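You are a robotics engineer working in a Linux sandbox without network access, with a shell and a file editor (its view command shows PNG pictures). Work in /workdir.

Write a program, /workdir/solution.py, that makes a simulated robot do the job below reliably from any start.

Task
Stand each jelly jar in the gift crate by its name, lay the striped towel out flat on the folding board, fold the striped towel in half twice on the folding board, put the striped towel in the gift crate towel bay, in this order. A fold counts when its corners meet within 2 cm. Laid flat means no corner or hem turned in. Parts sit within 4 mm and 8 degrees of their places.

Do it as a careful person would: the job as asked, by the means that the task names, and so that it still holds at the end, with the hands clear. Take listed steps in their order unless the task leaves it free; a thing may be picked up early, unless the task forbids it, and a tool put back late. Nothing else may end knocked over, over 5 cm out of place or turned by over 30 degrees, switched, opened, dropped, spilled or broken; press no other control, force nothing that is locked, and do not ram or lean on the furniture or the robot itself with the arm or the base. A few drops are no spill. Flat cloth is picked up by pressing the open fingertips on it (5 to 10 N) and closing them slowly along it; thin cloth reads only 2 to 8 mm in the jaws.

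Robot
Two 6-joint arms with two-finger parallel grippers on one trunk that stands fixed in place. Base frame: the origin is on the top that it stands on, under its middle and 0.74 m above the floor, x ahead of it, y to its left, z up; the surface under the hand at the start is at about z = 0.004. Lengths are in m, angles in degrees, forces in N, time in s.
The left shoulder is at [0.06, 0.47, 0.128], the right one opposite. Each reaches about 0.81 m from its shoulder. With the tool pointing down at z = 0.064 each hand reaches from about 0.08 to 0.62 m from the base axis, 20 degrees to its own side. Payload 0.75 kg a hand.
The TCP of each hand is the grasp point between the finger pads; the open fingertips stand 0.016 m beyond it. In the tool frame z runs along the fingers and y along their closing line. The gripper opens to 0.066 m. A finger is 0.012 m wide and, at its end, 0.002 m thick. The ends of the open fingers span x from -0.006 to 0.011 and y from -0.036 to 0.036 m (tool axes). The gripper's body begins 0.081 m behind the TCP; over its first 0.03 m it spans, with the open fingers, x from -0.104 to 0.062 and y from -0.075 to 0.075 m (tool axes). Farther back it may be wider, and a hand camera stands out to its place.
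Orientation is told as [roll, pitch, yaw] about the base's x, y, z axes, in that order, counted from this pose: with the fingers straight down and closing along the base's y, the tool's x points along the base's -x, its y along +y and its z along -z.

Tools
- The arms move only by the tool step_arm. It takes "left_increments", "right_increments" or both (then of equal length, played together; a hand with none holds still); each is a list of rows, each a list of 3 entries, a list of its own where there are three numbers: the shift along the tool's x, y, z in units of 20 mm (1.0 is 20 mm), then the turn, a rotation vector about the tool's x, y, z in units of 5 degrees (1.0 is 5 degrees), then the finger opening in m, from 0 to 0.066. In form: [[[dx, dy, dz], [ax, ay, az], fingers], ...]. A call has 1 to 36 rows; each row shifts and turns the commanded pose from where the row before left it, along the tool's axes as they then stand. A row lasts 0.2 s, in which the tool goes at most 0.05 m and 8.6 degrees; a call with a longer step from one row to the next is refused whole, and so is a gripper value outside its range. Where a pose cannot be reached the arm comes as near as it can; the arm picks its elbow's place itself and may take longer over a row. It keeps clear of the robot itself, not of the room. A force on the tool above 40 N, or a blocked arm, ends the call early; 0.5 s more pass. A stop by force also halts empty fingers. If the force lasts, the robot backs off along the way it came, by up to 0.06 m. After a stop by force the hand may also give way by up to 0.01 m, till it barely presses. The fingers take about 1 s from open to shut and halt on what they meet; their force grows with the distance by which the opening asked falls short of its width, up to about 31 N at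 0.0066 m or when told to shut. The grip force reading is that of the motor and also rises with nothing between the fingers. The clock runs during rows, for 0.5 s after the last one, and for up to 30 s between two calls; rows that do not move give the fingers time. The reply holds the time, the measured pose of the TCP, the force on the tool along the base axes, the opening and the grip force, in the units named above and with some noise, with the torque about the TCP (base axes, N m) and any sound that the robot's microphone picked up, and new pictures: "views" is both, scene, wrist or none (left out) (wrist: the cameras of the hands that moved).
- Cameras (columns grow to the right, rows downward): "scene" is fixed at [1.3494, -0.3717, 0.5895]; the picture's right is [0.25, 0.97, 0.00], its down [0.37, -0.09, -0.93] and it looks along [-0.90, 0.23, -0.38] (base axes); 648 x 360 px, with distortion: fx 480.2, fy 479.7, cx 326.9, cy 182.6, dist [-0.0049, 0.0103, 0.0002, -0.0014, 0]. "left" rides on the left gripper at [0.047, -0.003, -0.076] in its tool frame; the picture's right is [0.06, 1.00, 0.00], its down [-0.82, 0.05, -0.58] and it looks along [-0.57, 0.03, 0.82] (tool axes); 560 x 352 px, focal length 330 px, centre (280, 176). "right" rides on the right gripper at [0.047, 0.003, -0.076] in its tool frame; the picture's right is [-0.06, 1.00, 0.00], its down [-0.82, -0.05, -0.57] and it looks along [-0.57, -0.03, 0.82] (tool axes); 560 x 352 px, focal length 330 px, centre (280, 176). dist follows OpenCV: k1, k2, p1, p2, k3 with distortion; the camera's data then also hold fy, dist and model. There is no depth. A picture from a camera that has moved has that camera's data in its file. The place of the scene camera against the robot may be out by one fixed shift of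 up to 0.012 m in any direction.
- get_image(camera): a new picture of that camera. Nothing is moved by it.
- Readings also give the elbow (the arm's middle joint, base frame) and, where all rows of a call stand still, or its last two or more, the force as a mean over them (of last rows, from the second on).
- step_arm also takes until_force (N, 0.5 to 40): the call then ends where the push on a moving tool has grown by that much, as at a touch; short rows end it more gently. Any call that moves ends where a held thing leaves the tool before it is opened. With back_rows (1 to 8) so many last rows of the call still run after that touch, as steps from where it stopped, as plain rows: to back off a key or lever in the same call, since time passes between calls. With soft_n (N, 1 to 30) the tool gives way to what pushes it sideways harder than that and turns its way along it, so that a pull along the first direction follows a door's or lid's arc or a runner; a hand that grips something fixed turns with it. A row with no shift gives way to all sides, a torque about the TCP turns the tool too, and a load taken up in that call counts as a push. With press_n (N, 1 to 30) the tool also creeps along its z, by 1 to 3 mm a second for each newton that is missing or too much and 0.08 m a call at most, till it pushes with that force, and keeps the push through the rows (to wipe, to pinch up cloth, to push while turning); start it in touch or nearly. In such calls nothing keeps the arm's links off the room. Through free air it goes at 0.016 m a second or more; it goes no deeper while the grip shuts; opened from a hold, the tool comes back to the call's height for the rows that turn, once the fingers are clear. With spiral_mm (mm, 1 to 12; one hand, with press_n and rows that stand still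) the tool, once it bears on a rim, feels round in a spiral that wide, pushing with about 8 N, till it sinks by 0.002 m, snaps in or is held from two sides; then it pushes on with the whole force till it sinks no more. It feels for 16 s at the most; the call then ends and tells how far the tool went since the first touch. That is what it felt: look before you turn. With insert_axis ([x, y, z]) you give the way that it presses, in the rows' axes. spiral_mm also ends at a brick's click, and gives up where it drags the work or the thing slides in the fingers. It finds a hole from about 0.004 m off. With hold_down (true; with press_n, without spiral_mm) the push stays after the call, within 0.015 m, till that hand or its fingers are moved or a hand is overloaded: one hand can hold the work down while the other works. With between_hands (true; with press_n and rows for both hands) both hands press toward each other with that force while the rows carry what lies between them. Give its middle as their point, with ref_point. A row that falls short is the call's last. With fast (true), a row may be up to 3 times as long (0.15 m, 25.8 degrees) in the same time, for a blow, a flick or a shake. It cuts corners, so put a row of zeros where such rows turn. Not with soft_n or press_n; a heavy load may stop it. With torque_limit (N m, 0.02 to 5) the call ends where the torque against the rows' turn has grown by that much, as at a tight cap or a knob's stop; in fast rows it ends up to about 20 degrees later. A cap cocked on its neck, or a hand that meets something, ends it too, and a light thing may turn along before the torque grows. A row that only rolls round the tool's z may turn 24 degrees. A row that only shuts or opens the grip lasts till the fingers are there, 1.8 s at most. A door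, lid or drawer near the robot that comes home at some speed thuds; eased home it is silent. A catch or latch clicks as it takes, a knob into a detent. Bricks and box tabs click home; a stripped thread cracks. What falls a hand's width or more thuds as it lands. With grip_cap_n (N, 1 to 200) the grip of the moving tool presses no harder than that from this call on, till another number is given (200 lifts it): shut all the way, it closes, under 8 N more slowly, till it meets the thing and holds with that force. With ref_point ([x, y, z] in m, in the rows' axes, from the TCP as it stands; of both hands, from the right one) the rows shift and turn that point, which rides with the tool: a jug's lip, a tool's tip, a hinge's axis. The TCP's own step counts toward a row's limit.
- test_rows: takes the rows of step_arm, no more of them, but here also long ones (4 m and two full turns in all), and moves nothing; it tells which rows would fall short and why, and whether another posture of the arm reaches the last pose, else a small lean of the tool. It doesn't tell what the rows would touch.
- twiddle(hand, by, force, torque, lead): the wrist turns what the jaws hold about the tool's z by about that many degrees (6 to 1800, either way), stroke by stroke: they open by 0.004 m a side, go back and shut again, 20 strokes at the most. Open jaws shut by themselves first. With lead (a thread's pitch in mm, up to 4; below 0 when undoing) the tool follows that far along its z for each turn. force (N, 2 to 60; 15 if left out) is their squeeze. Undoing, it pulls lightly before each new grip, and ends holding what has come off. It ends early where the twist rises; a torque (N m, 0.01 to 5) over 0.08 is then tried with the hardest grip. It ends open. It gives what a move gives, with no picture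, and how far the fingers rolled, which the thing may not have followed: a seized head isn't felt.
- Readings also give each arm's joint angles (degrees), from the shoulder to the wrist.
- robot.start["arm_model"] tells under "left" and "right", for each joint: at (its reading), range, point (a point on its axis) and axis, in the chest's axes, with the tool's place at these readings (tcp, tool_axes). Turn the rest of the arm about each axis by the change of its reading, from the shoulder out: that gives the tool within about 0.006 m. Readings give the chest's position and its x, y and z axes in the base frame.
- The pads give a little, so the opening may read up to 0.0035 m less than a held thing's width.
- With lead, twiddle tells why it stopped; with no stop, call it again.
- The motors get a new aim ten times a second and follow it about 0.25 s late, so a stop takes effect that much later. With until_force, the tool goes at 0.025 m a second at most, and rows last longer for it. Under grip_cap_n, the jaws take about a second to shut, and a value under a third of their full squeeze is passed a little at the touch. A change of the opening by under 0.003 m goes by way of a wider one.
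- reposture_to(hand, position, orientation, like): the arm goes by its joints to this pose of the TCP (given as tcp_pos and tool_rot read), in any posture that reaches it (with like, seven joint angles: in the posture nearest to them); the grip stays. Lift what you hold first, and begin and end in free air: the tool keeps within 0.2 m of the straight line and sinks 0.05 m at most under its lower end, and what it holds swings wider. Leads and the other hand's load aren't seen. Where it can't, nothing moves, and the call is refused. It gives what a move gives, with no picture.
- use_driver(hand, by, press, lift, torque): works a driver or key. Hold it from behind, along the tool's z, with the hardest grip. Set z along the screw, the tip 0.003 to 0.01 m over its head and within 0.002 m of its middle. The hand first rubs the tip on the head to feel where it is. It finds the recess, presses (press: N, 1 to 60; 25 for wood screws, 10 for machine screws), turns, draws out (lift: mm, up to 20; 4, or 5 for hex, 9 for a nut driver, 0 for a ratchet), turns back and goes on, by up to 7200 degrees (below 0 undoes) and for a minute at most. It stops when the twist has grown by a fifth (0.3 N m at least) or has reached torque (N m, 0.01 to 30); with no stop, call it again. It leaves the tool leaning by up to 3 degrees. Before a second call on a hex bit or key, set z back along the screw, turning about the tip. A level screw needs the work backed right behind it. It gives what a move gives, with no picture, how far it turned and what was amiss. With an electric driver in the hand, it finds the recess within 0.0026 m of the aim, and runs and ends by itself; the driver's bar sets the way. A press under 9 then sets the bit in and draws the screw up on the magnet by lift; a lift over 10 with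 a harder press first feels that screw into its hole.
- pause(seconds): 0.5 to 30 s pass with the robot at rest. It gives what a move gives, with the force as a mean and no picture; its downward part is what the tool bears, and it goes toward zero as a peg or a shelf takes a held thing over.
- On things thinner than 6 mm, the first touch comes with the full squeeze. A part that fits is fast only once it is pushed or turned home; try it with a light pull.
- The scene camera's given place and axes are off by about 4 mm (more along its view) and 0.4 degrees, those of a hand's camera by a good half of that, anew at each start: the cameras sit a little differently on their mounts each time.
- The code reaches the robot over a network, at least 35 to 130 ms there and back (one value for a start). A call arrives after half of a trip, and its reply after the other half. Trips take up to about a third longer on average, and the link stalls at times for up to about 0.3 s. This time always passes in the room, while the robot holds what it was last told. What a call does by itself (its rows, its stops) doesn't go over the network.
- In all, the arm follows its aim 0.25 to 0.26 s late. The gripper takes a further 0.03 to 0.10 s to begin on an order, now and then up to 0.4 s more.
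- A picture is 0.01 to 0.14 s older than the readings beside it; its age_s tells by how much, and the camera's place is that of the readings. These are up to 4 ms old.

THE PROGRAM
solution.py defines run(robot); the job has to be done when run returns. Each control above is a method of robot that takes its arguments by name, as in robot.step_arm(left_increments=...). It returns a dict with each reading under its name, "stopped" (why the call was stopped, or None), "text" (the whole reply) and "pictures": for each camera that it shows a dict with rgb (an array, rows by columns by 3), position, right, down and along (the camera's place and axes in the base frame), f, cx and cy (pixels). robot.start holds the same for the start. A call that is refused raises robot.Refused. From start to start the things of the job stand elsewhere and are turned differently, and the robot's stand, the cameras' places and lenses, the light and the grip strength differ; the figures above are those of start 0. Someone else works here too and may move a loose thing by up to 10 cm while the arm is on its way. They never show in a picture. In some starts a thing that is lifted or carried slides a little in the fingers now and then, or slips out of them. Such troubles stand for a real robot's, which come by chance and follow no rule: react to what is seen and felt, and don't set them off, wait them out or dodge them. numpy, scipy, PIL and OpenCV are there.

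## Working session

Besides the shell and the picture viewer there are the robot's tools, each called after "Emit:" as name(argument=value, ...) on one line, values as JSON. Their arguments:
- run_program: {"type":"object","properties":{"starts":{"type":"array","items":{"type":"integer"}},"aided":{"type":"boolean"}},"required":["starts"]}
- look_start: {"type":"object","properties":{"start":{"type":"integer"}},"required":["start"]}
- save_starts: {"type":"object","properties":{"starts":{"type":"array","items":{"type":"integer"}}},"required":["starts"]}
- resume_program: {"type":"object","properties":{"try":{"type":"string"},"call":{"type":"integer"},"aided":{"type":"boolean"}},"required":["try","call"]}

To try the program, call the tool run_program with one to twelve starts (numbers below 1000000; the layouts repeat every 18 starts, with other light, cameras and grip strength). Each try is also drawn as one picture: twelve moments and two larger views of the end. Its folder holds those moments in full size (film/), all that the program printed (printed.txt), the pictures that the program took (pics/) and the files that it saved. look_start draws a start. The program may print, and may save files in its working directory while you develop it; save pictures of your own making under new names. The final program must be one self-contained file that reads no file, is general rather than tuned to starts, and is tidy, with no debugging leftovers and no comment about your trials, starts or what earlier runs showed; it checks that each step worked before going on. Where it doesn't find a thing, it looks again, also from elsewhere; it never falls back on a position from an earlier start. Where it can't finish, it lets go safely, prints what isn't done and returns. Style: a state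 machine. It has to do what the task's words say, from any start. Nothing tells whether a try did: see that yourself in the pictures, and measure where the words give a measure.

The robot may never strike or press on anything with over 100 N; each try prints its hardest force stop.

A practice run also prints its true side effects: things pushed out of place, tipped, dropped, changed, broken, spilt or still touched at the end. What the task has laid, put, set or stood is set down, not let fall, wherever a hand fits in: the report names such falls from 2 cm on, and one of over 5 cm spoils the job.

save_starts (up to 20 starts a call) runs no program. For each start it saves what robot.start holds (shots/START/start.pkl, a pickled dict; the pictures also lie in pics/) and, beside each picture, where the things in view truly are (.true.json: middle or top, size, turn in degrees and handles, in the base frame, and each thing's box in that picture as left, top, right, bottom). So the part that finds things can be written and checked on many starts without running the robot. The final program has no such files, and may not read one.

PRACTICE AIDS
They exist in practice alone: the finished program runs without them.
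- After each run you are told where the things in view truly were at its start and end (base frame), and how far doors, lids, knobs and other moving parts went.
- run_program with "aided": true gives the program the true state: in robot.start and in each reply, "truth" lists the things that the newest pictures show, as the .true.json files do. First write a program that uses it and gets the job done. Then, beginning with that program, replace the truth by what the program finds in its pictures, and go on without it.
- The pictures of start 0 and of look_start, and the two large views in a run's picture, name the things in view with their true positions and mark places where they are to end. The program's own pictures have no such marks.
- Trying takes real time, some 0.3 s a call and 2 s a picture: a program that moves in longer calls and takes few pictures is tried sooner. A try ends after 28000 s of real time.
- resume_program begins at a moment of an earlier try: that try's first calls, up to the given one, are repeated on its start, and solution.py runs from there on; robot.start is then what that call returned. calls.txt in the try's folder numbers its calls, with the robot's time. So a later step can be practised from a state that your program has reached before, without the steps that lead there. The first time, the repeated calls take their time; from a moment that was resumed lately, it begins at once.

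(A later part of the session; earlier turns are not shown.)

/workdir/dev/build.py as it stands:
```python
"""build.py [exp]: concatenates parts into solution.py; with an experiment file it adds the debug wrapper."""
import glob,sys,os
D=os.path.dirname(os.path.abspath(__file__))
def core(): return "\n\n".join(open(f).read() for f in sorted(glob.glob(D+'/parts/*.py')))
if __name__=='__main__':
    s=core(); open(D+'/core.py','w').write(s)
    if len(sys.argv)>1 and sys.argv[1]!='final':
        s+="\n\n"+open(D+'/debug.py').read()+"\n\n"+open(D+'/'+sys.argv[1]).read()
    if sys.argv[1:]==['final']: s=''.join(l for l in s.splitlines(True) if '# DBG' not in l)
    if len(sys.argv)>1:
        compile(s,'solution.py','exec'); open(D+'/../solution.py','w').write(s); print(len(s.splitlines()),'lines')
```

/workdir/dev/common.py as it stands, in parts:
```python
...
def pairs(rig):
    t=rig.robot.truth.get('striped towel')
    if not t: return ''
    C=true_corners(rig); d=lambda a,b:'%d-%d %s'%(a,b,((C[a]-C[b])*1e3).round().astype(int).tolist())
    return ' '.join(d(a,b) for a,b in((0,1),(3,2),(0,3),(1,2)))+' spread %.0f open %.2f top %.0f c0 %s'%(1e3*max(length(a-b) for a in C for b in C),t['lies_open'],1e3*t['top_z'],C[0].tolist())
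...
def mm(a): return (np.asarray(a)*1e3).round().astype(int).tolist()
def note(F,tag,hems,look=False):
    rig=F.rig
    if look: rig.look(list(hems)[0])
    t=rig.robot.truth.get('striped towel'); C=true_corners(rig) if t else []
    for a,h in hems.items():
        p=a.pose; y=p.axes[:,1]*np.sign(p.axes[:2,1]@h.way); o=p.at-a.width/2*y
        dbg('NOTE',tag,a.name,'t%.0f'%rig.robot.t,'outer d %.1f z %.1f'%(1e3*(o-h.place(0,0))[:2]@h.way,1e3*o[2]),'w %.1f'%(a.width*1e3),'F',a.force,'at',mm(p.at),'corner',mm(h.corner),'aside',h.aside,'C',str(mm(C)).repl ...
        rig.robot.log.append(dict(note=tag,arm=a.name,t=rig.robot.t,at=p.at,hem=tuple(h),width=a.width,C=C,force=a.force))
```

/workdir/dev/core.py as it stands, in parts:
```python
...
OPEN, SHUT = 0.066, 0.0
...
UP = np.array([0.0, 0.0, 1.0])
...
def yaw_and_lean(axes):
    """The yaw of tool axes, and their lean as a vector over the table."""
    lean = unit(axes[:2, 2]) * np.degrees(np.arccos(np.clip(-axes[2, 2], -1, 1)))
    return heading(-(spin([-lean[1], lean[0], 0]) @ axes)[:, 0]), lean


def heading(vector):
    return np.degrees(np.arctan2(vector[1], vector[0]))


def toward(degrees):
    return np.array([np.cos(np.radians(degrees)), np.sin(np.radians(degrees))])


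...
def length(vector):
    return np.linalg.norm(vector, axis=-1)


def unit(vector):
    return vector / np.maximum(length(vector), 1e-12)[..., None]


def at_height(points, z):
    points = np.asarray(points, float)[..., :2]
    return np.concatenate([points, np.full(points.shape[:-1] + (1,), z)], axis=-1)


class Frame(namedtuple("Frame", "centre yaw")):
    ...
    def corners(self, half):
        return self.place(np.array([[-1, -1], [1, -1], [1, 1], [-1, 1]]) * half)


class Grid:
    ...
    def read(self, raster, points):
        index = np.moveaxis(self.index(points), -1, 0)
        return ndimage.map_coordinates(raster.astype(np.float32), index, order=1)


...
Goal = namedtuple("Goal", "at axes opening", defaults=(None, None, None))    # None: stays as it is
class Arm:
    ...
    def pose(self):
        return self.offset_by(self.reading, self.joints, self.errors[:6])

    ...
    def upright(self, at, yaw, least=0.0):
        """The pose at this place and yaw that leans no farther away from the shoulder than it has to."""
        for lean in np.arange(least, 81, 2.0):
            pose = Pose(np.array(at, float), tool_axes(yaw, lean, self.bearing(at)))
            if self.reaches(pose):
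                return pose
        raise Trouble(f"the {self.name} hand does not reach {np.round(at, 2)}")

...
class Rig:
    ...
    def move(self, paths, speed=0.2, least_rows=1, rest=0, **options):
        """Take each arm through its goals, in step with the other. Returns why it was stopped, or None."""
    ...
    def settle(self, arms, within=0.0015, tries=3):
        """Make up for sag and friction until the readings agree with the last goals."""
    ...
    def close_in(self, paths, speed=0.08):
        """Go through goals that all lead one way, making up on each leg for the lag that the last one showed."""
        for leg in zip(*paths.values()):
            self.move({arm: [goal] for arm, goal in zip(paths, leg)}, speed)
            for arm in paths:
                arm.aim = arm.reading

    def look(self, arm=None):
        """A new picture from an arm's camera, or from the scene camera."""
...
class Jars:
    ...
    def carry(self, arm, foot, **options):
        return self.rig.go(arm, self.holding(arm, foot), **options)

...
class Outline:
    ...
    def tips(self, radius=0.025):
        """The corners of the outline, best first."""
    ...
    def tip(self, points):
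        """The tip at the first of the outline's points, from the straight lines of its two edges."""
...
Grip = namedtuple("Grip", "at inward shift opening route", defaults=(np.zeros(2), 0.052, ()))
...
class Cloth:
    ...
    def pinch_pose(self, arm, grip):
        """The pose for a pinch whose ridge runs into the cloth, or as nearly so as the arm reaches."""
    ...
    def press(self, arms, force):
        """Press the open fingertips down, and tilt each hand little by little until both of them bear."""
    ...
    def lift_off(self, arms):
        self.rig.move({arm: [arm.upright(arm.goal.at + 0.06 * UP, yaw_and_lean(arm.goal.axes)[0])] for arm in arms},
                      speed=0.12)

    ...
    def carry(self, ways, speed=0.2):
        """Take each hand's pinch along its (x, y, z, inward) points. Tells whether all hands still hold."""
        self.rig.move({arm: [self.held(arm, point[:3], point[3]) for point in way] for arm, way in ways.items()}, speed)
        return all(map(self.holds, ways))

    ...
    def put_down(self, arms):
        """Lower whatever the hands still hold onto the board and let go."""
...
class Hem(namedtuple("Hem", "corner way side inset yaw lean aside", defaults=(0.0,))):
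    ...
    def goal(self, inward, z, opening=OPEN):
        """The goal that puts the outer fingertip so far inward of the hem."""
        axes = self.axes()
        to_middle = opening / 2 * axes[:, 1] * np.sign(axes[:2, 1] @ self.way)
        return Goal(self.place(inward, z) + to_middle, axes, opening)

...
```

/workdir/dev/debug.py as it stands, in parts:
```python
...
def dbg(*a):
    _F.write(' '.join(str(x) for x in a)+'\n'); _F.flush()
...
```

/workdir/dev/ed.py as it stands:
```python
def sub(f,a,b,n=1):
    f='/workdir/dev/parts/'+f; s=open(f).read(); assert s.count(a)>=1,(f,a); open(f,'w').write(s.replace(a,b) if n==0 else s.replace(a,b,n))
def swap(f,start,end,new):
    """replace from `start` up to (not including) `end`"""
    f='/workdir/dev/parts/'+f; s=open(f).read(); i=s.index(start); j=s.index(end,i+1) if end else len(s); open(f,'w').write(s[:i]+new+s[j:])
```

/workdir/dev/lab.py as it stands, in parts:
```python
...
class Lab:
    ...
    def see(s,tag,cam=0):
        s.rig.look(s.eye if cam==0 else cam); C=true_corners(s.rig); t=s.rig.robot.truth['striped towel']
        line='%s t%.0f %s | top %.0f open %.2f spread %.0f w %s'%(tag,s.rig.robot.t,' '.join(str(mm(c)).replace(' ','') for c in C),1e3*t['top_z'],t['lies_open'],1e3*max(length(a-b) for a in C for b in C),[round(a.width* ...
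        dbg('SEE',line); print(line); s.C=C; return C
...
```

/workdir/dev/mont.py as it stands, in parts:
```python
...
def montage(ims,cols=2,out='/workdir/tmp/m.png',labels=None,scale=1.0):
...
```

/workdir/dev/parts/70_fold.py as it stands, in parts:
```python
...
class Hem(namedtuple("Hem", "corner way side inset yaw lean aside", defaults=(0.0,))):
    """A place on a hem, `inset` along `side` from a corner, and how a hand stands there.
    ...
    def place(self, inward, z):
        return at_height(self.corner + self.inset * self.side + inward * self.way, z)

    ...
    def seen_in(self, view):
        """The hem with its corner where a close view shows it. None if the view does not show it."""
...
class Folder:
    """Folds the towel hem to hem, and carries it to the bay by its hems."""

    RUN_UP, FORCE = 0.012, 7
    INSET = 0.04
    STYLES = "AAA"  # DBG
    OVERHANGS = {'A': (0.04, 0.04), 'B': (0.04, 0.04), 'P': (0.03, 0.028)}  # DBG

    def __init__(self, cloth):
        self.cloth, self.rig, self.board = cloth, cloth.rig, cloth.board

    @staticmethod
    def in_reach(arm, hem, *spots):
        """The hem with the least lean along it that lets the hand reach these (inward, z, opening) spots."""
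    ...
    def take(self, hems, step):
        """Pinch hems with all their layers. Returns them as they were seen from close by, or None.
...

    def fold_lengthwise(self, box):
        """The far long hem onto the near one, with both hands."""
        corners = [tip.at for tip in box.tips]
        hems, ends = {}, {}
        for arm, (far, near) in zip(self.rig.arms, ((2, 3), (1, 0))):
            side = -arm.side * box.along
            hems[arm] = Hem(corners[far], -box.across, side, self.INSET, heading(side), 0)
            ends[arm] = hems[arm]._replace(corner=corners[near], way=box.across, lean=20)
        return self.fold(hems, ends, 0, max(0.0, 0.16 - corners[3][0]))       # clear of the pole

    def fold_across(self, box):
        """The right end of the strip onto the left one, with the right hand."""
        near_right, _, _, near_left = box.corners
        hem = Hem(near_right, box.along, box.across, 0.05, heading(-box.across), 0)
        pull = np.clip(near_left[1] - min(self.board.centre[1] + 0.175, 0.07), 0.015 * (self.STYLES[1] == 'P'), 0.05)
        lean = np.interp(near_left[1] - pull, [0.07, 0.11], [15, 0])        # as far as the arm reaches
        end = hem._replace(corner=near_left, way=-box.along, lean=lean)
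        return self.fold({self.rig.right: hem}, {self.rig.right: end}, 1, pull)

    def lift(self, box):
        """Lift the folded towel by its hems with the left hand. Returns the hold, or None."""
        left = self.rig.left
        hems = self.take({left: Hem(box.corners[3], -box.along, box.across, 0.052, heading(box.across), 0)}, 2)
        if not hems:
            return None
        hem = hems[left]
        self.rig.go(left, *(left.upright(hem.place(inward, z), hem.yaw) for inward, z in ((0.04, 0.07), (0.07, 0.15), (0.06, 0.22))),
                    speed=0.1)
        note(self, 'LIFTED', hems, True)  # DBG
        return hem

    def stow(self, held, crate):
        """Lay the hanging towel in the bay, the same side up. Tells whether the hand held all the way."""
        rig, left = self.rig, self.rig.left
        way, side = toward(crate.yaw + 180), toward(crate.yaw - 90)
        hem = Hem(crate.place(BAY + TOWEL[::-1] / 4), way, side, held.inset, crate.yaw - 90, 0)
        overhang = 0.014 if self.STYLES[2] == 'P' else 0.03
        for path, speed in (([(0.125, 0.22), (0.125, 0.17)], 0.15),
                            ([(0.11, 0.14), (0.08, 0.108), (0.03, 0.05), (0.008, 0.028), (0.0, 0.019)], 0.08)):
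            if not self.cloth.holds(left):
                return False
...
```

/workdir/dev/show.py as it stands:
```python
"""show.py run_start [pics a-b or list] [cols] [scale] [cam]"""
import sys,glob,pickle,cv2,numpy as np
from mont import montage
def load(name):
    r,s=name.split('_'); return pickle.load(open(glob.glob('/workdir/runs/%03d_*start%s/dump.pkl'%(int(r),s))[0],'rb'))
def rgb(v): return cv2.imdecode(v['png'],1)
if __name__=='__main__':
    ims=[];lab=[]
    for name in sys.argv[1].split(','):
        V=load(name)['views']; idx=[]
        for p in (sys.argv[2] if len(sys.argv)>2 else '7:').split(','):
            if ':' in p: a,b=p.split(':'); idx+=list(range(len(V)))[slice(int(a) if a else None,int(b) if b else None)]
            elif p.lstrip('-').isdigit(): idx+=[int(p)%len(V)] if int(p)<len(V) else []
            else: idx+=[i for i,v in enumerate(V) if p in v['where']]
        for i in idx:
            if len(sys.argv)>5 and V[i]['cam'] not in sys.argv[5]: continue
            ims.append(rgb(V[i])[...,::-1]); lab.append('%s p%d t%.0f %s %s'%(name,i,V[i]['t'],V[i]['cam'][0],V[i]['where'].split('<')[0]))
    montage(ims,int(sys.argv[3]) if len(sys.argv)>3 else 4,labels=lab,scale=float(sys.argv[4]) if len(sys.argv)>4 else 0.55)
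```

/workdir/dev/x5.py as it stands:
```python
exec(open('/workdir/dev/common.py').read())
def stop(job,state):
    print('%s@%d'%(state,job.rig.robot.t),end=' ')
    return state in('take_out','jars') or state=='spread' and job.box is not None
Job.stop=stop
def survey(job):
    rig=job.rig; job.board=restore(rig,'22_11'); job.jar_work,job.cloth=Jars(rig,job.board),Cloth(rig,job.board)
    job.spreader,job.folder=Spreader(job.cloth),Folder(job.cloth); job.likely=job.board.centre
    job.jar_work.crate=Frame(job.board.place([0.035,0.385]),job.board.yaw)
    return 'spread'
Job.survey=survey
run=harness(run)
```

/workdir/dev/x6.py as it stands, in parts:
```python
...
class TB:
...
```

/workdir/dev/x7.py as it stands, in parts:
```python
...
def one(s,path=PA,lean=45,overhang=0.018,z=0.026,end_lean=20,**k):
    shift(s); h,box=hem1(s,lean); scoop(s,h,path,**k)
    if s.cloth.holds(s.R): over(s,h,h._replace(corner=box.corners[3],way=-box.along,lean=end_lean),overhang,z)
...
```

View /workdir/tmp/m.png

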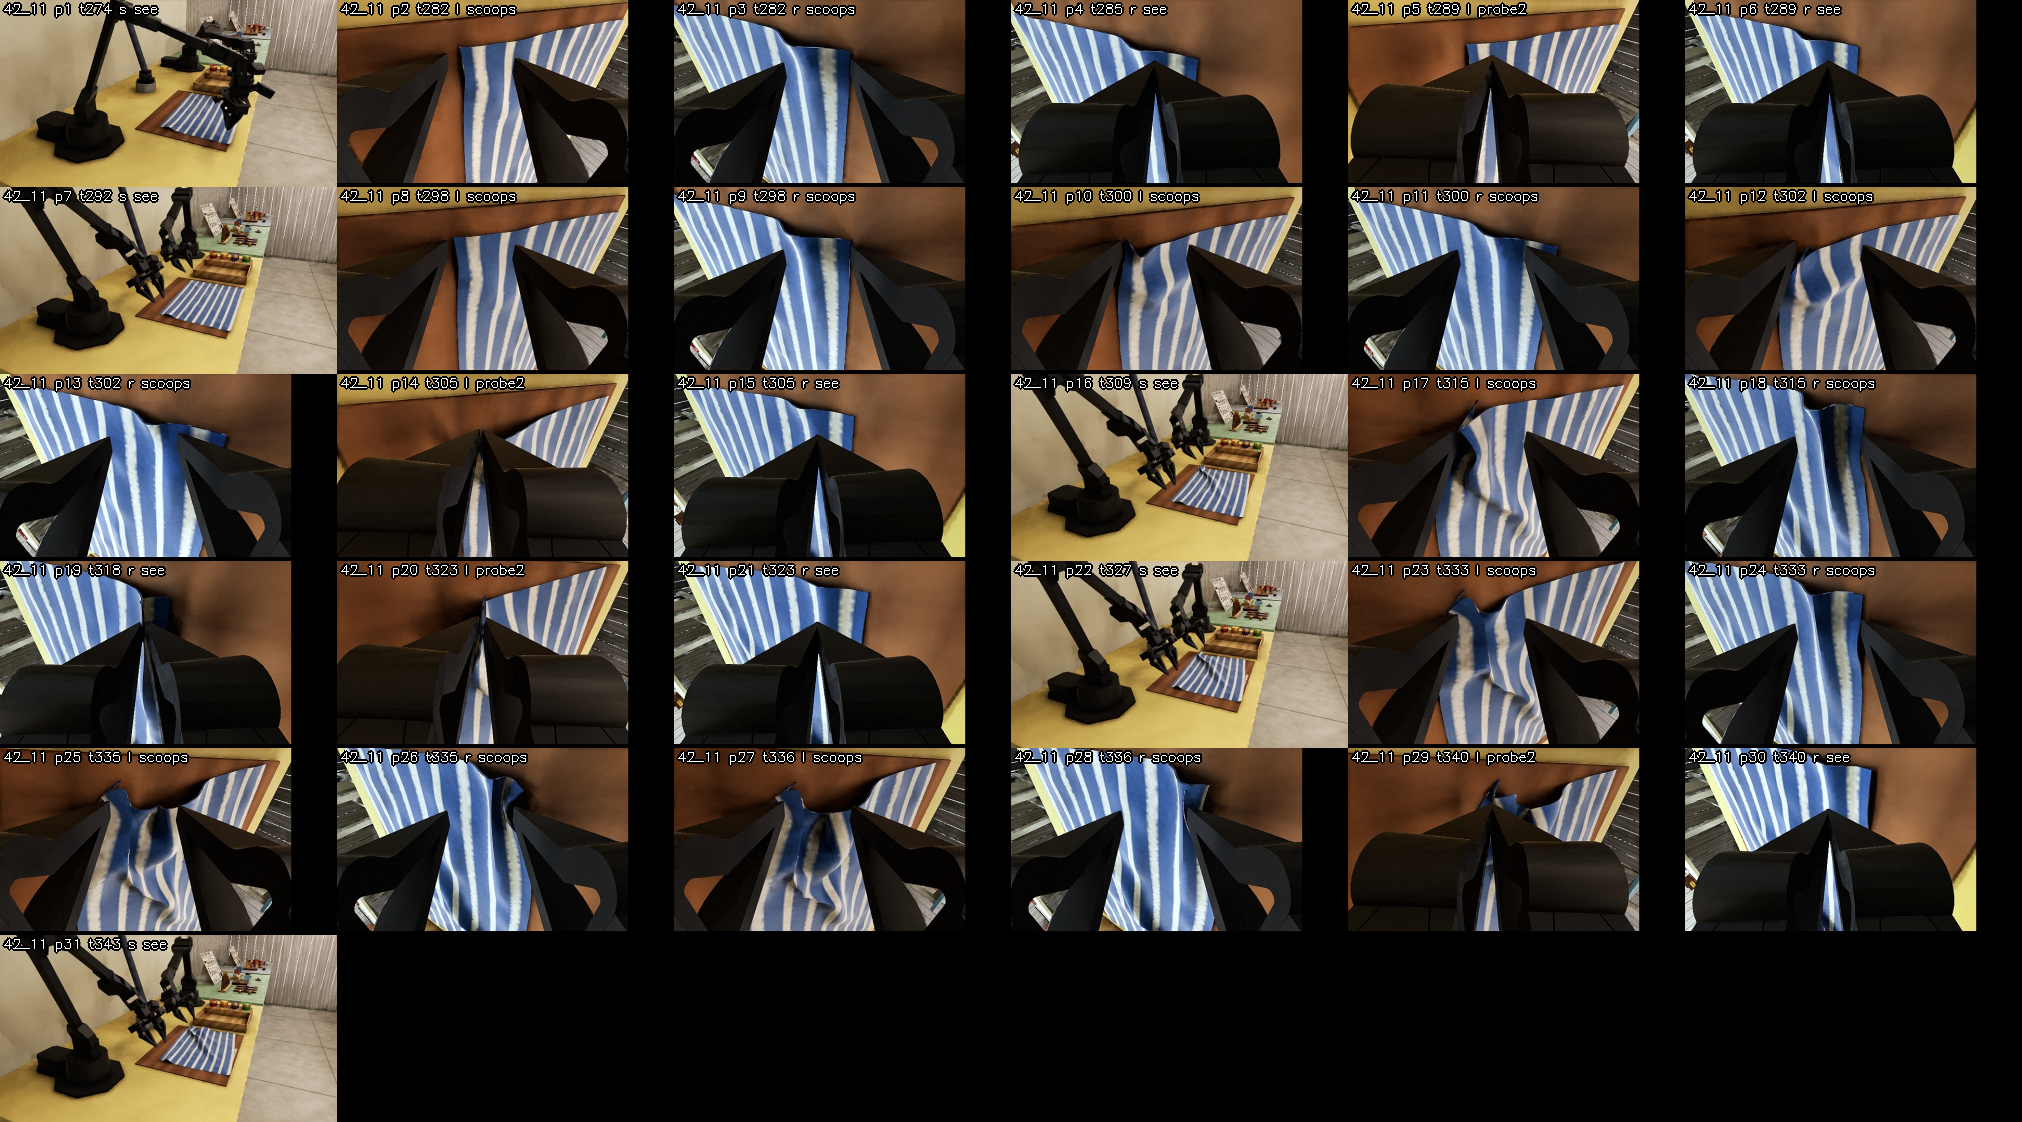

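```bash
cd /workdir/runs; for d in 022_start*; do echo "== $d $(grep VARIANT $d/dbg.txt)"; grep -h "^WIDTHS\|^UP\|^DOWN\|^LOOSE\|^RESULT" $d/dbg.txt | head -5 | sed -E 's/ 0-3 .* spread [0-9]+//; s/ c0 .*//' | cut -c1-130; done
```

```text
== 022_start0 VARIANT 1 0.028 4
DOWN [ 0.0005 -0.0001  0.0047]
DOWN [ 0.0052 -0.0009  0.0327]
DOWN [-0.0009 -0.0005  0.0325]
DOWN [0.0124 0.0019 0.0245]
DOWN [ 0.0011 -0.0002  0.0034]
== 022_start11 VARIANT -1 0.052 None
DOWN [ 0.0006 -0.0009  0.0052]
DOWN [-0.0013  0.0017  0.0069]
DOWN [ 0.0002 -0.0001  0.0059]
DOWN [0.0001 0.0011 0.0056]
WIDTHS [0.0017, 0.002] 0-1 [-212, 8, 0] 3-2 [-201, 6, -8] open 0.83 top 44
== 022_start12 VARIANT 1 0.028 4
DOWN [-0.0006  0.0001  0.0048]
DOWN [-0.0027 -0.0003  0.0306]
DOWN [-0.     0.     0.007]
DOWN [0.0008 0.0012 0.0049]
DOWN [-0.      0.0008  0.0085]
== 022_start15 VARIANT -1 0.052 4
DOWN [-0.0005  0.0002  0.0081]
DOWN [ 0.0002 -0.0006  0.01  ]
DOWN [-0.0035  0.0011  0.0317]
DOWN [ 0.0003 -0.0003  0.0088]
DOWN [0.0008 0.0003 0.0084]
== 022_start17 VARIANT -1 0.028 None
DOWN [-0.0004  0.0003  0.0073]
DOWN [-0.0018  0.0003  0.0352]
DOWN [-0.0013  0.001   0.0091]
DOWN [-0.0001 -0.0002  0.0073]
DOWN [0.0006 0.0002 0.0082]
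== 022_start2 VARIANT 1 0.052 None
DOWN [ 0.0013 -0.0011  0.0051]
DOWN [ 0.0003 -0.0005  0.0073]
DOWN [-0.0006  0.0004  0.0046]
DOWN [ 0.0019 -0.0007  0.0099]
WIDTHS [0.002, 0.002] 0-1 [-218, 2, -10] 3-2 [-200, 10, 5] open 0.83 top 33
== 022_start3 VARIANT -1 0.052 4
DOWN [-0.0003  0.      0.0055]
DOWN [0.0005 0.0004 0.0046]
DOWN [ 0.0004 -0.0003  0.0055]
DOWN [0.0009 0.0003 0.0066]
WIDTHS [0.002, 0.002] 0-1 [-219, 2, -12] 3-2 [-220, 1, 1] open 0.89 top 33
== 022_start5 VARIANT -1 0.028 None
DOWN [-0.0001 -0.0005  0.0059]
DOWN [-0.0002 -0.0007  0.0061]
DOWN [-0.0034  0.001   0.031 ]
DOWN [ 0.0006 -0.0004  0.0062]
DOWN [-0.0018 -0.0005  0.0075]
== 022_start6 VARIANT 1 0.052 4
DOWN [ 0.0008 -0.0004  0.005 ]
DOWN [-0.0005 -0.0003  0.0053]
DOWN [0.0006 0.0005 0.0054]
DOWN [-0.0009 -0.0009  0.0065]
WIDTHS [0.0022, 0.0022] 0-1 [-218, 4, -2] 3-2 [-187, 14, 10] open 0.82 top 37
== 022_start7 VARIANT -1 0.052 None
DOWN [-0.0003  0.0001  0.0056]
DOWN [-0.0008 -0.0014  0.0083]
DOWN [-0.0002  0.0006  0.0062]
DOWN [ 0.001  -0.0008  0.0067]
WIDTHS [0.0021, 0.0026] 0-1 [189, -5, -2] 3-2 [216, -4, 2] open 0.82 top 32
== 022_start8 VARIANT 1 0.028 None
DOWN [-0.0008 -0.0005  0.0049]
DOWN [ 0.0004 -0.0005  0.0052]
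DOWN [ 0.0006 -0.0007  0.0043]
DOWN [-0.0001 -0.0005  0.0047]
WIDTHS [0.0018, 0.0022] 0-1 [213, 1, -3] 3-2 [220, -1, -6] open 0.85 top 34
== 022_start9 VARIANT -1 0.028 4
DOWN [0.0005 0.0004 0.0061]
DOWN [0.0001 0.0015 0.0054]
DOWN [0.0001 0.0002 0.0053]
DOWN [-0.0008  0.0001  0.0072]
WIDTHS [0.002, 0.0022] 0-1 [215, -2, 4] 3-2 [219, 2, 0] open 0.86 top 33
```

```bash
cd /workdir/runs; for d in 022_start*; do echo "== $d $(grep VARIANT $d/dbg.txt)"; grep -h "^UP\|^DOWN 0\|^LOOSE\|^RESULT" $d/dbg.txt | head -4 | sed -E 's/ 0-3 .* spread [0-9]+//; s/ c0 .*//; s/RESULT \[.{11,14}\]/RES/; s/ open [0-9.]+//' | tr '\n' '|' | cut -c1-250; echo; done
```

```text
== 022_start0 VARIANT 1 0.028 4
UP 0-1 [-14, 19, 23] 3-2 [6, 21, -27] top 159|DOWN 0-1 [21, 22, 4] 3-2 [-19, 18, -3] top 38|LOOSE 0-1 [21, 21, 6] 3-2 [-19, 18, -4] top 24|RES 0-1 [23, 21, 6] 3-2 [-19, 18, -4] top 22|

== 022_start11 VARIANT -1 0.052 None
UP 0-1 [-9, 10, 1] 3-2 [-11, 12, -4] top 154|DOWN 0-1 [-7, 11, 3] 3-2 [-1, 10, -5] top 26|LOOSE 0-1 [-7, 11, 3] 3-2 [-1, 9, -5] top 19|RES 0-1 [-6, 9, 2] 3-2 [0, 9, -5] top 17|

== 022_start12 VARIANT 1 0.028 4
UP 0-1 [2, 15, -1] 3-2 [0, 1, -2] top 153|DOWN 0-1 [-23, 17, 3] 3-2 [-10, 5, -7] top 30|LOOSE 0-1 [-23, 18, 3] 3-2 [-11, 3, -3] top 22|RES 0-1 [-20, 18, 4] 3-2 [-9, 2, -2] top 22|

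== 022_start15 VARIANT -1 0.052 4
UP 0-1 [1, -9, 19] 3-2 [16, -4, 1] top 158|DOWN 0-1 [-17, -3, -3] 3-2 [4, -8, 7] top 33|LOOSE 0-1 [-18, -3, -3] 3-2 [4, -8, 8] top 22|RES 0-1 [-23, -4, 2] 3-2 [5, -9, 7] top 21|

== 022_start17 VARIANT -1 0.028 None

== 022_start2 VARIANT 1 0.052 None
UP 0-1 [-24, 11, -2] 3-2 [-17, 4, -2] top 160|DOWN 0-1 [-30, 21, 0] 3-2 [-29, 5, 0] top 35|LOOSE 0-1 [-29, 21, 0] 3-2 [-28, 6, 0] top 34|RES 0-1 [-30, 19, 0] 3-2 [-31, 6, 0] top 33|

== 022_start3 VARIANT -1 0.052 4
UP 0-1 [-16, 3, 3] 3-2 [-17, 5, -3] top 157|DOWN 0-1 [-3, 3, -12] 3-2 [-18, 18, -2] top 29|LOOSE 0-1 [-4, 3, -11] 3-2 [-18, 17, -2] top 17|RES 0-1 [-4, 3, -11] 3-2 [-18, 17, -2] top 16|

== 022_start5 VARIANT -1 0.028 None
UP 0-1 [9, -2, 26] 3-2 [41, -1, 17] top 160|DOWN 0-1 [-19, -2, 4] 3-2 [-13, 4, 6] top 37|LOOSE 0-1 [-19, -2, 4] 3-2 [-14, 3, 6] top 24|RES 0-1 [-19, -1, 4] 3-2 [-17, 3, 9] top 23|

== 022_start6 VARIANT 1 0.052 4
UP 0-1 [-17, 4, 0] 3-2 [-22, 19, 14] top 155|DOWN 0-1 [-6, 4, 5] 3-2 [-5, 18, 7] top 29|LOOSE 0-1 [-6, 3, 5] 3-2 [-6, 16, 6] top 28|RES 0-1 [-6, 3, 5] 3-2 [-2, 14, 8] top 20|

== 022_start7 VARIANT -1 0.052 None
UP 0-1 [5, -9, 10] 3-2 [12, -9, -4] top 152|DOWN 0-1 [-13, -12, -11] 3-2 [8, -8, -1] top 31|LOOSE 0-1 [-14, -12, -11] 3-2 [8, -9, -1] top 21|RES 0-1 [-14, -11, -11] 3-2 [7, -9, -1] top 21|

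== 022_start8 VARIANT 1 0.028 None
UP 0-1 [18, -6, -2] 3-2 [19, -3, -1] top 156|DOWN 0-1 [3, -2, -13] 3-2 [16, -3, -4] top 33|LOOSE 0-1 [3, -2, -12] 3-2 [16, -4, -5] top 23|RES 0-1 [2, -2, -12] 3-2 [16, -3, -4] top 21|

== 022_start9 VARIANT -1 0.028 4
UP 0-1 [8, -9, 3] 3-2 [0, -5, 2] top 155|DOWN 0-1 [-1, -5, 8] 3-2 [3, -7, 0] top 33|LOOSE 0-1 [-1, -5, 7] 3-2 [3, -7, 1] top 19|RES 0-1 [0, -4, 7] 3-2 [1, -7, 0] top 15|
```

```bash
cd /workdir/dev; cat > x8.py <<'E'
exec(open('/workdir/dev/x6.py').read())
# spec: (staying finger (u along hem, v across), moving finger (u,v))
K=dict(tip=((0.045,0.009),(0.009,0.045)),along=((0.056,0.012),(0.005,0.012)),inset=((0.105,0.012),(0.05,0.012)),apex2=((0.03,0.078),(0.03,0.022)),
       tipb=((0.009,0.045),(0.045,0.009)),skew=((0.055,0.036),(0.012,0.007)),skew2=((0.075,0.008),(0.04,0.05)),b=((0.02,0.056),(0.02,0.005)))
def grab(s,corners,way,kinds):
    rig=s.rig; box=TB(s.C); G={}
    for a,c,k in zip(rig.arms,corners,kinds):
        P=lambda uv:c-a.side*uv[0]*box.along+uv[1]*way
        p,q=map(P,K[k]); G[a]=Grip((p+q)/2,toward(heading(p-q)+90),(p-q)/2,length(p-q))
    poses={a:s.cloth.pinch_pose(a,g) for a,g in G.items()}
    rig.move({a:[Goal(*a.upright(at_height(at,0.07),yaw_and_lean(axes)[0]),G[a].opening)] for a,(at,axes) in poses.items()})
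    rig.close_in({a:[Goal(at+h*UP,axes) for h in(0.028,0.016,0.007)] for a,(at,axes) in poses.items()},0.15)
    s.cloth.press(list(G),7)
    rig.move({a:[Goal(a.goal.at+at_height(G[a].shift,0),None,SHUT)] for a in G},least_rows=8,rest=2,press_n=7)
    rig.move({a:[Goal(a.pose.at+0.025*UP,poses[a].axes)] for a in G},speed=0.08); rig.look(s.L); s.see('pinched',s.R)
    return G,poses
def N(s,kinds,press=0,z=0.014):
    rig=s.rig; box=TB(s.see('start',None)); G,poses=grab(s,box.corners[[3,0]],box.across,kinds)
    ys={a:a.goal.at[1] for a in G}; v={a:K[k][0][1] for a,k in zip(rig.arms,kinds)}; yaw={a:yaw_and_lean(poses[a].axes)[0] for a in G}
    W=lambda path:{a:[a.upright([x,ys[a],max(h-v[a],0.03)],yaw[a]) for x,h in path] for a in G}
    rig.move(W([(0.27,0.14),(0.25,0.28),(0.17,0.29),(0.18,0.262),(0.235,0.225),(0.365,0.11)]),0.15); s.see('half',None)
    C=s.C[np.argsort(s.C[:,2])[:2]] if 0 else s.C[np.argsort(s.C[:,0])[:2]]; C=C[np.argsort(-C[:,1])][:,:2]; along=unit(C[0]-C[1]); across=toward(heading(along)-90)
    ends={a:at_height(c-a.side*K[k][0][0]*along+v[a]*across,z) for a,c,k in zip(rig.arms,C,kinds)}
    rig.move({a:[a.upright([0.31,ends[a][1],0.115-v[a]],yaw[a]),a.upright(ends[a]+[0.045-v[a]/2,0,0.075-v[a]*0.7],yaw[a]),Goal(ends[a]+[0.008,0,0.025],poses[a].axes),Goal(ends[a])] for a in G},0.1)
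    rig.settle(list(G),0.002,2); rig.look(s.L); s.see('down',s.R)
    if press:
        rig.move({a:[Goal()] for a in G},least_rows=4,press_n=press)
        rig.move({a:[Goal(a.goal.at-at_height(G[a].shift,0)*1.15,None,G[a].opening*1.15)] for a in G},least_rows=9,rest=1,press_n=press)
    else: rig.move({a:[Goal(a.goal.at-at_height(G[a].shift,0),None,G[a].opening)] for a in G},least_rows=6,rest=2)
    rig.look(s.L); s.see('open',s.R)
    s.cloth.lift_off(list(G)); rig.look(s.L); s.see('end',s.R); print(pairs(rig))
E
printf "N(s,('tip','along'),3)\nN(s,('apex2','apex2'),3)\n" > queue.txt; python3 build.py x8.py
```

```text
1895 lines
```

Emit:
resume_program(try="022_start11", call=196, aided=true)

```text
start 11: the program ran to its end; ended at 290 s after 25 calls; force stops 0; side effects: none; picture: runs/043_start11/film.png
truly, at the start (base frame, m): cherry jelly jar middle [0.015, 0.235, 0.032], turned 152.0 degrees; peach jelly jar middle [0.153, 0.11, 0.032], turned -51.0 degrees; grape jelly jar middle [0.081, 0.314, 0.032], turned 58.0 degrees; mint jelly jar middle [0.139, 0.228, 0.032], turned 98.0 degrees; striped towel middle [0.398, -0.468, 0.018], its own corners [[0.317, -0.56, 0.001], [0.326, -0.5, 0.001], [0.388, -0.358, 0.004], [0.419, -0.487, 0.025]], 28% lying open; folding board top [0.31, -0.145, 0.004], turned 90.0 degrees; gift crate towel bay top [0.345, 0.192, 0.006], turned 90.0 degrees; gift crate middle [0.345, 0.24, 0.021], turned 90.0 degrees
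truly, at the end (base frame, m): grape jelly jar middle [0.377, 0.355, 0.038], turned 111.0 degrees; mint jelly jar middle [0.439, 0.353, 0.038], turned 130.0 degrees; striped towel middle [0.332, -0.13, 0.013], its own corners [[0.282, 0.044, 0.007], [0.287, 0.043, 0.006], [0.287, -0.309, 0.005], [0.298, -0.309, 0.007]], 36% lying open; gift crate middle [0.345, 0.24, 0.021], turned 90.0 degrees
N(s,('tip','along'),3)
start t261 [166,39,5] [422,41,5] [431,-314,9] [180,-310,5] | top 14 open 0.99 spread 441 w []
pinched t274 [152,22,29] [389,46,5] [427,-308,6] [177,-267,6] | top 41 open 0.88 spread 430 w [2.4, 2.7]
half t280 [329,17,106] [282,40,7] [289,-313,5] [345,-259,77] | top 108 open 0.44 spread 353 w [2.4, 2.7]
down t284 [263,19,26] [282,41,8] [290,-314,5] [290,-273,7] | top 50 open 0.36 spread 355 w [2.4, 2.7]
open t288 [279,37,6] [286,39,6] [289,-321,5] [298,-321,6] | top 40 open 0.36 spread 360 w []
end t290 [282,44,7] [287,43,6] [287,-309,5] [298,-309,7] | top 39 open 0.36 spread 353 w []
0-1 [-5, 1, 1] 3-2 [11, 0, 2] 0-3 [-16, 353, 0] 1-2 [0, 352, 1] spread 353 open 0.36 top 39 c0 [0.282, 0.044, 0.007]
real 107 16:43:51
```

Emit:
resume_program(try="022_start11", call=196, aided=true)

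```text
start 11: the program ran to its end; ended at 291 s after 25 calls; force stops 0; side effects: none; picture: runs/044_start11/film.png
truly, at the start (base frame, m): cherry jelly jar middle [0.015, 0.235, 0.032], turned 152.0 degrees; peach jelly jar middle [0.153, 0.11, 0.032], turned -51.0 degrees; grape jelly jar middle [0.081, 0.314, 0.032], turned 58.0 degrees; mint jelly jar middle [0.139, 0.228, 0.032], turned 98.0 degrees; striped towel middle [0.398, -0.468, 0.018], its own corners [[0.317, -0.56, 0.001], [0.326, -0.5, 0.001], [0.388, -0.358, 0.004], [0.419, -0.487, 0.025]], 28% lying open; folding board top [0.31, -0.145, 0.004], turned 90.0 degrees; gift crate towel bay top [0.345, 0.192, 0.006], turned 90.0 degrees; gift crate middle [0.345, 0.24, 0.021], turned 90.0 degrees
truly, at the end (base frame, m): cherry jelly jar middle [0.254, 0.353, 0.038], turned -146.0 degrees; peach jelly jar middle [0.315, 0.355, 0.038], turned -14.0 degrees; grape jelly jar middle [0.377, 0.355, 0.038], turned 111.0 degrees; mint jelly jar middle [0.439, 0.353, 0.038], turned 130.0 degrees; striped towel middle [0.265, -0.176, 0.011], its own corners [[0.287, -0.018, 0.007], [0.221, -0.027, 0.005], [0.139, -0.338, 0.005], [0.223, -0.323, 0.006]], 64% lying open; folding board top [0.31, -0.145, 0.004], turned 90.0 degrees; gift crate middle [0.345, 0.24, 0.021], turned 90.0 degrees
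N(s,('apex2','apex2'),3)
start t261 [166,39,5] [422,41,5] [431,-314,9] [180,-310,5] | top 14 open 0.99 spread 441 w []
pinched t277 [237,45,24] [418,29,5] [415,-325,9] [234,-310,5] | top 52 open 0.76 spread 411 w [2.4, 2.0]
half t282 [359,46,23] [233,-8,5] [219,-335,5] [341,-306,14] | top 58 open 0.69 spread 406 w [2.4, 2.0]
down t286 [291,-15,8] [226,-29,5] [173,-348,5] [270,-328,13] | top 46 open 0.62 spread 353 w [2.4, 2.0]
open t290 [293,-18,7] [224,-30,5] [144,-340,5] [224,-324,10] | top 46 open 0.62 spread 355 w []
end t291 [287,-18,7] [221,-27,5] [139,-338,5] [223,-323,6] | top 46 open 0.64 spread 353 w []
0-1 [66, 9, 2] 3-2 [84, 15, 1] 0-3 [64, 305, 1] 1-2 [82, 311, 0] spread 353 open 0.64 top 46 c0 [0.287, -0.018, 0.007]
real 110 16:46:39
```

```bash
cd /workdir/dev; python3 show.py 43_11,44_11 '1:' 5 0.6
```

```text
(no output)
```

View /workdir/tmp/m.png

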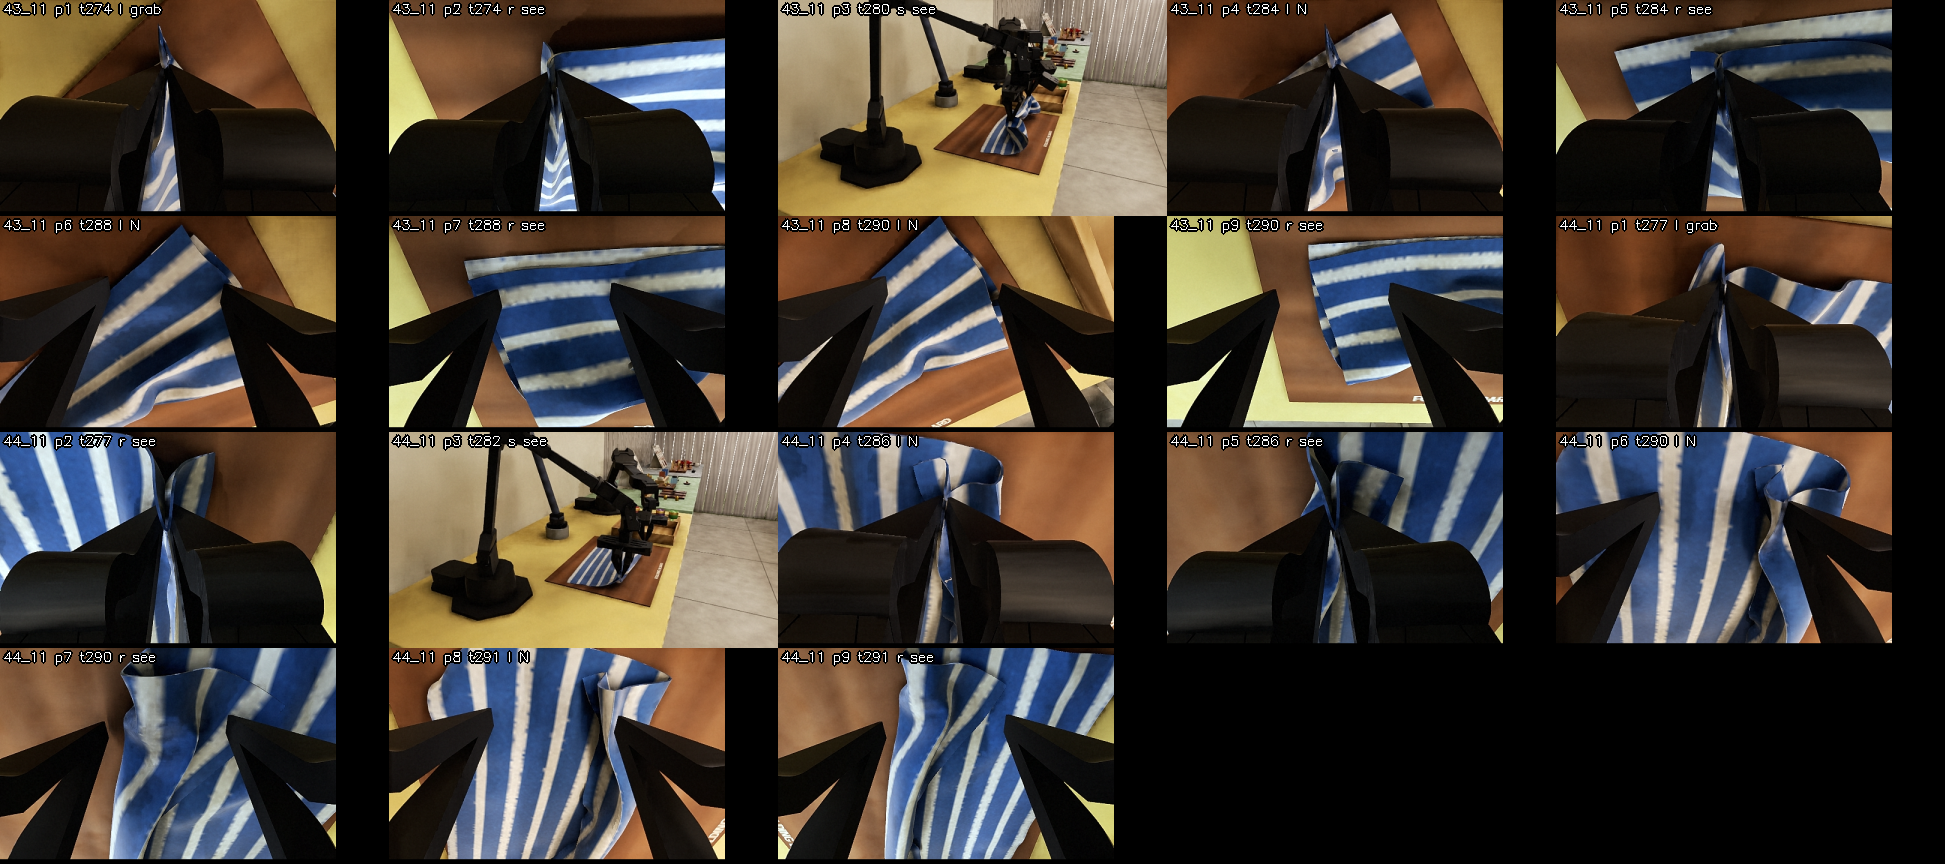

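```bash
cd /workdir/dev; ls ../runs/043_start11/film; python3 - <<'E'
import glob,cv2,numpy as np
from mont import montage
F=sorted(glob.glob('/workdir/runs/043_start11/film/*'))[-4:]
montage([cv2.imread(f)[...,::-1] for f in F],2,labels=[f.split('/')[-1] for f in F],scale=0.9)
E
cut -c1-250 ../runs/043_start11/dbg.txt | grep "^#" | sed -n 8,22p
```

```text
00_261s.png
01_261s.png
02_262s.png
03_262s.png
04_262s.png
05_280s.png
06_280s.png
07_280s.png
08_280s.png
09_280s.png
10_290s.png
11_290s.png
#8 t273 grab<N<<module> {'press_n': 7} L10 [0.1903, -0.001, 0.0199] [3.7, -1.9, -47.6] F[-0.2, 11.9, 10.9] w0.0024 R10 [0.1972, -0.2476, 0.0217] [1.1, -3.1, 5.1] F[-1.1, -6.8, 8.2] w0.0027 
#9 t274 grab<N<<module>  L2 [0.1823, 0.0018, 0.0247] [4.5, 0.4, -48.6] F[-0.6, 2.8, -4.9] w0.0024 R2 [0.1934, -0.2498, 0.0398] [0.8, -2.8, 5.3] F[-0.1, -0.7, -6.0] w0.0027 
#10 t274 PIC1 left grab<N<<module> [[0.152, 0.022, 0.029], [0.39, 0.046, 0.005], [0.427, -0.308, 0.006], [0.177, -0.267, 0.006]] 0.88 0.041
#11 t274 PIC2 right see<grab<N [[0.152, 0.022, 0.029], [0.389, 0.046, 0.005], [0.427, -0.308, 0.006], [0.177, -0.267, 0.006]] 0.88 0.041
#12 t280 N<<module><run  L24 [0.3578, -0.0044, 0.1018] [4.5, 1.1, -46.9] F[-11.9, 18.7, -3.5] w0.0024 R24 [0.3632, -0.246, 0.1101] [-0.4, -3.1, 4.9] F[-7.7, -4.8, -1.7] w0.0027 
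#13 t280 PIC3 scene see<N<<module> [[0.329, 0.017, 0.106], [0.282, 0.04, 0.007], [0.289, -0.313, 0.005], [0.345, -0.259, 0.077]] 0.44 0.108
#14 t283 N<<module><run  L10 [0.2933, -0.0048, 0.0203] [4.1, 0.0, -48.4] F[6.7, -10.3, 5.6] w0.0024 R10 [0.3049, -0.2436, 0.0319] [0.7, -3.9, 5.1] F[2.0, 0.4, 3.7] w0.0027 
#15 t283 settle<N<<module>  L1 [0.2928, -0.0038, 0.0208] [4.1, -0.2, -48.4] F[6.2, -14.1, 0.7] w0.0024 R1 [0.3022, -0.2442, 0.0302] [0.9, -3.4, 5.7] F[1.0, 2.9, 3.1] w0.0027 
#16 t284 settle<N<<module>  L1 [0.2929, -0.001, 0.0228] [4.4, -0.1, -48.1] F[5.4, -10.5, -2.7] w0.0024 R1 [0.3049, -0.2484, 0.0299] [0.6, -3.3, 5.3] F[-0.7, 1.6, 0.9] w0.0027 
#17 t284 PIC4 left N<<module><run [[0.263, 0.019, 0.026], [0.282, 0.041, 0.008], [0.29, -0.314, 0.005], [0.289, -0.273, 0.007]] 0.36 0.05
#18 t284 PIC5 right see<N<<module> [[0.263, 0.019, 0.026], [0.282, 0.041, 0.008], [0.29, -0.314, 0.005], [0.29, -0.273, 0.007]] 0.36 0.05
#19 t286 N<<module><run {'press_n': 3} L4 [0.2933, -0.0027, 0.0212] [4.2, -0.8, -48.1] F[4.4, -9.6, 1.7] w0.0024 R4 [0.307, -0.2479, 0.0269] [0.8, -4.0, 5.5] F[1.3, 1.2, 4.6] w0.0027 
#20 t288 N<<module><run {'press_n': 3} L10 [0.3034, 0.0086, 0.0207] [3.4, -2.0, -48.8] F[3.5, -13.1, 7.5] w0.0585 R10 [0.3097, -0.27, 0.0231] [1.3, -4.4, 5.9] F[3.6, 9.2, 6.8] w0.0585 
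#21 t288 PIC6 left N<<module><run [[0.279, 0.037, 0.006], [0.286, 0.039, 0.006], [0.289, -0.321, 0.005], [0.298, -0.321, 0.006]] 0.36 0.04
#22 t288 PIC7 right see<N<<module> [[0.279, 0.037, 0.006], [0.286, 0.039, 0.006], [0.289, -0.321, 0.005], [0.298, -0.321, 0.006]] 0.36 0.04
```

View /workdir/tmp/m.png

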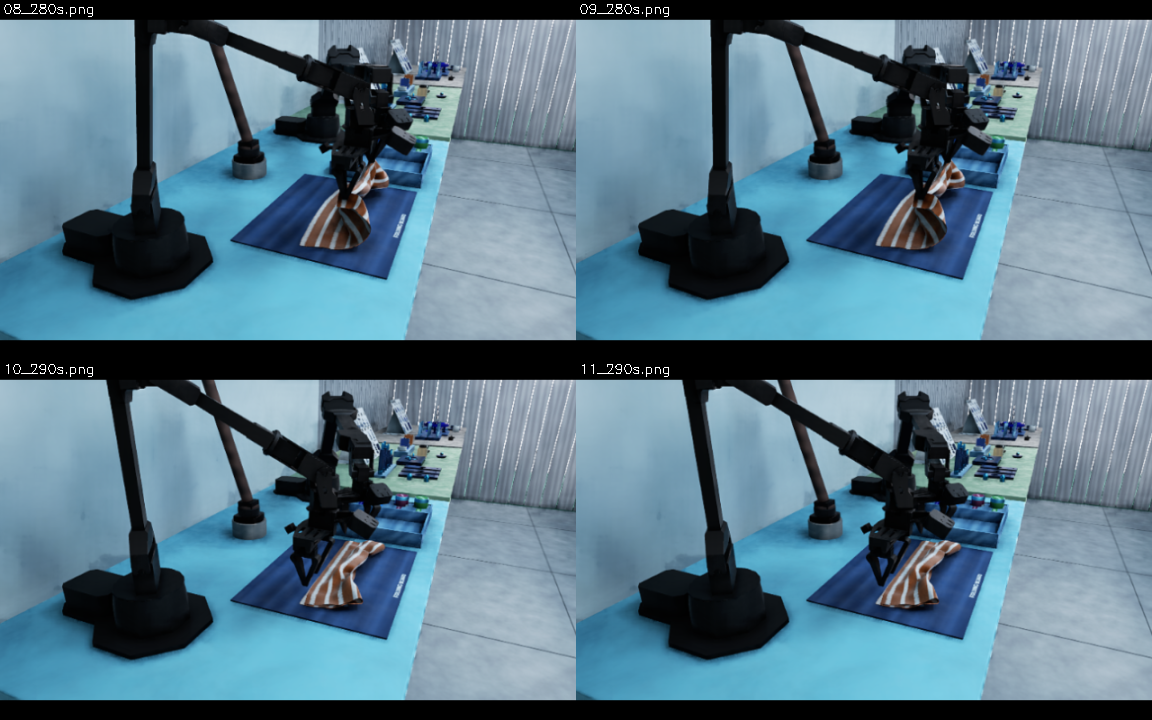

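```bash
cd /workdir/dev; cp -r parts parts_old4; python3 - <<'E'
from ed import *
swap('70_fold.py','    def fold_lengthwise(self, box):','    def fold_across(self, box):','''    def fold_lengthwise(self, box):
        """Hang the towel from its near hem, lay out the lower half, and bring the hem back onto the other one.

        Each hand holds a pleat near its corner. Tells whether they held all the way.
        """
        rig, cloth = self.rig, self.cloth

        def pleat(side):
            return lambda tip: Grip(tip.at + (self.PLEAT - 0.026) * side + self.MARGIN * box.across, box.across, 0.026 * side)

        if not cloth.take({arm: (tip, pleat(-arm.side * box.along)) for arm, tip in zip(rig.arms, (box.tips[3], box.tips[0]))}):
            return False
        note(self, 'PINCHED', {}, True)  # DBG
        span = length(rig.left.goal.at[:2] - rig.right.goal.at[:2])
        ys = {arm: self.board.centre[1] + 0.012 + arm.side * span / 2 for arm in rig.arms}
        for path, speed in self.WATERFALL:
            if not cloth.carry({arm: [(x, y, z, 0) for x, z in path] for arm, y in ys.items()}, speed):
                cloth.put_down(rig.arms)
                return False
            rig.settle(rig.arms, 0.004, 1)
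            note(self, 'FALL', {}, True)  # DBG
        ends = {arm: Hem(np.array([self.NEAR_HEM, y + arm.side * self.PLEAT]), toward(0), toward(-90 * arm.side), self.PLEAT, 0, 0)
                for arm, y in ys.items()}
        for short, z in ((0.02, 0.06), (0.004, 0.032)):
            rig.close_in({arm: [arm.upright(end.place(self.MARGIN + short, z), end.yaw)] for arm, end in ends.items()})
            ends = {arm: end.seen_in(rig.look(arm)) or end for arm, end in ends.items()}
            note(self, 'ABOVE', ends)  # DBG
        rig.close_in({arm: [arm.upright(end.place(self.MARGIN, 0.015), end.yaw)] for arm, end in ends.items()})
        rig.settle(rig.arms, 0.002, 1)
        note(self, 'DOWN', ends, True)  # DBG
        held = all(map(cloth.holds, rig.arms))
        # The inner fingers pin both layers while the outer ones stroke the pleats out.
        rig.move({arm: [Goal()] for arm in ends}, least_rows=4, press_n=3)
        rig.move({arm: [Goal(arm.goal.at - at_height(0.03 * end.side, 0), None, 0.06)] for arm, end in ends.items()},
                 least_rows=9, rest=1, press_n=3)
        note(self, 'OPEN', ends, True)  # DBG
        cloth.lift_off(rig.arms)
        return held

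''')
sub('70_fold.py','''    INSET = 0.04
''','''    PLEAT, MARGIN = 0.076, 0.012        # of the inner finger, from the corner and from the hem
    NEAR_HEM = 0.21
    WATERFALL = (([(0.22, 0.14), (0.19, 0.29), (0.145, 0.29)], 0.2),
                 ([(0.15, 0.25), (0.19, 0.2), (0.29, 0.13), (0.385, 0.075)], 0.12),
                 ([(0.32, 0.105), (0.26, 0.085)], 0.12))
''')
sub('70_fold.py','STYLES = "AAA"','STYLES = "PPP"')
s=open('common.py').read()
s=s.replace("    if look: rig.look(list(hems)[0])\n","    if look: [rig.look(a) for a in hems or [None]]\n").replace("    for a,h in hems.items():\n        p=a.pose; y=","    if not hems: dbg('NOTE',tag,'t%.0f'%rig.robot.t,[mm(a.pose.at) for a in rig.arms],[a.width for a in rig.arms],'C',str(mm(C)).replace(' ',''),t and t['top_z'])\n    for a,h in hems.items():\n        p=a.pose; y=")
open('common.py','w').write(s)
E
python3 build.py x5.py
```

```text
1909 lines
```

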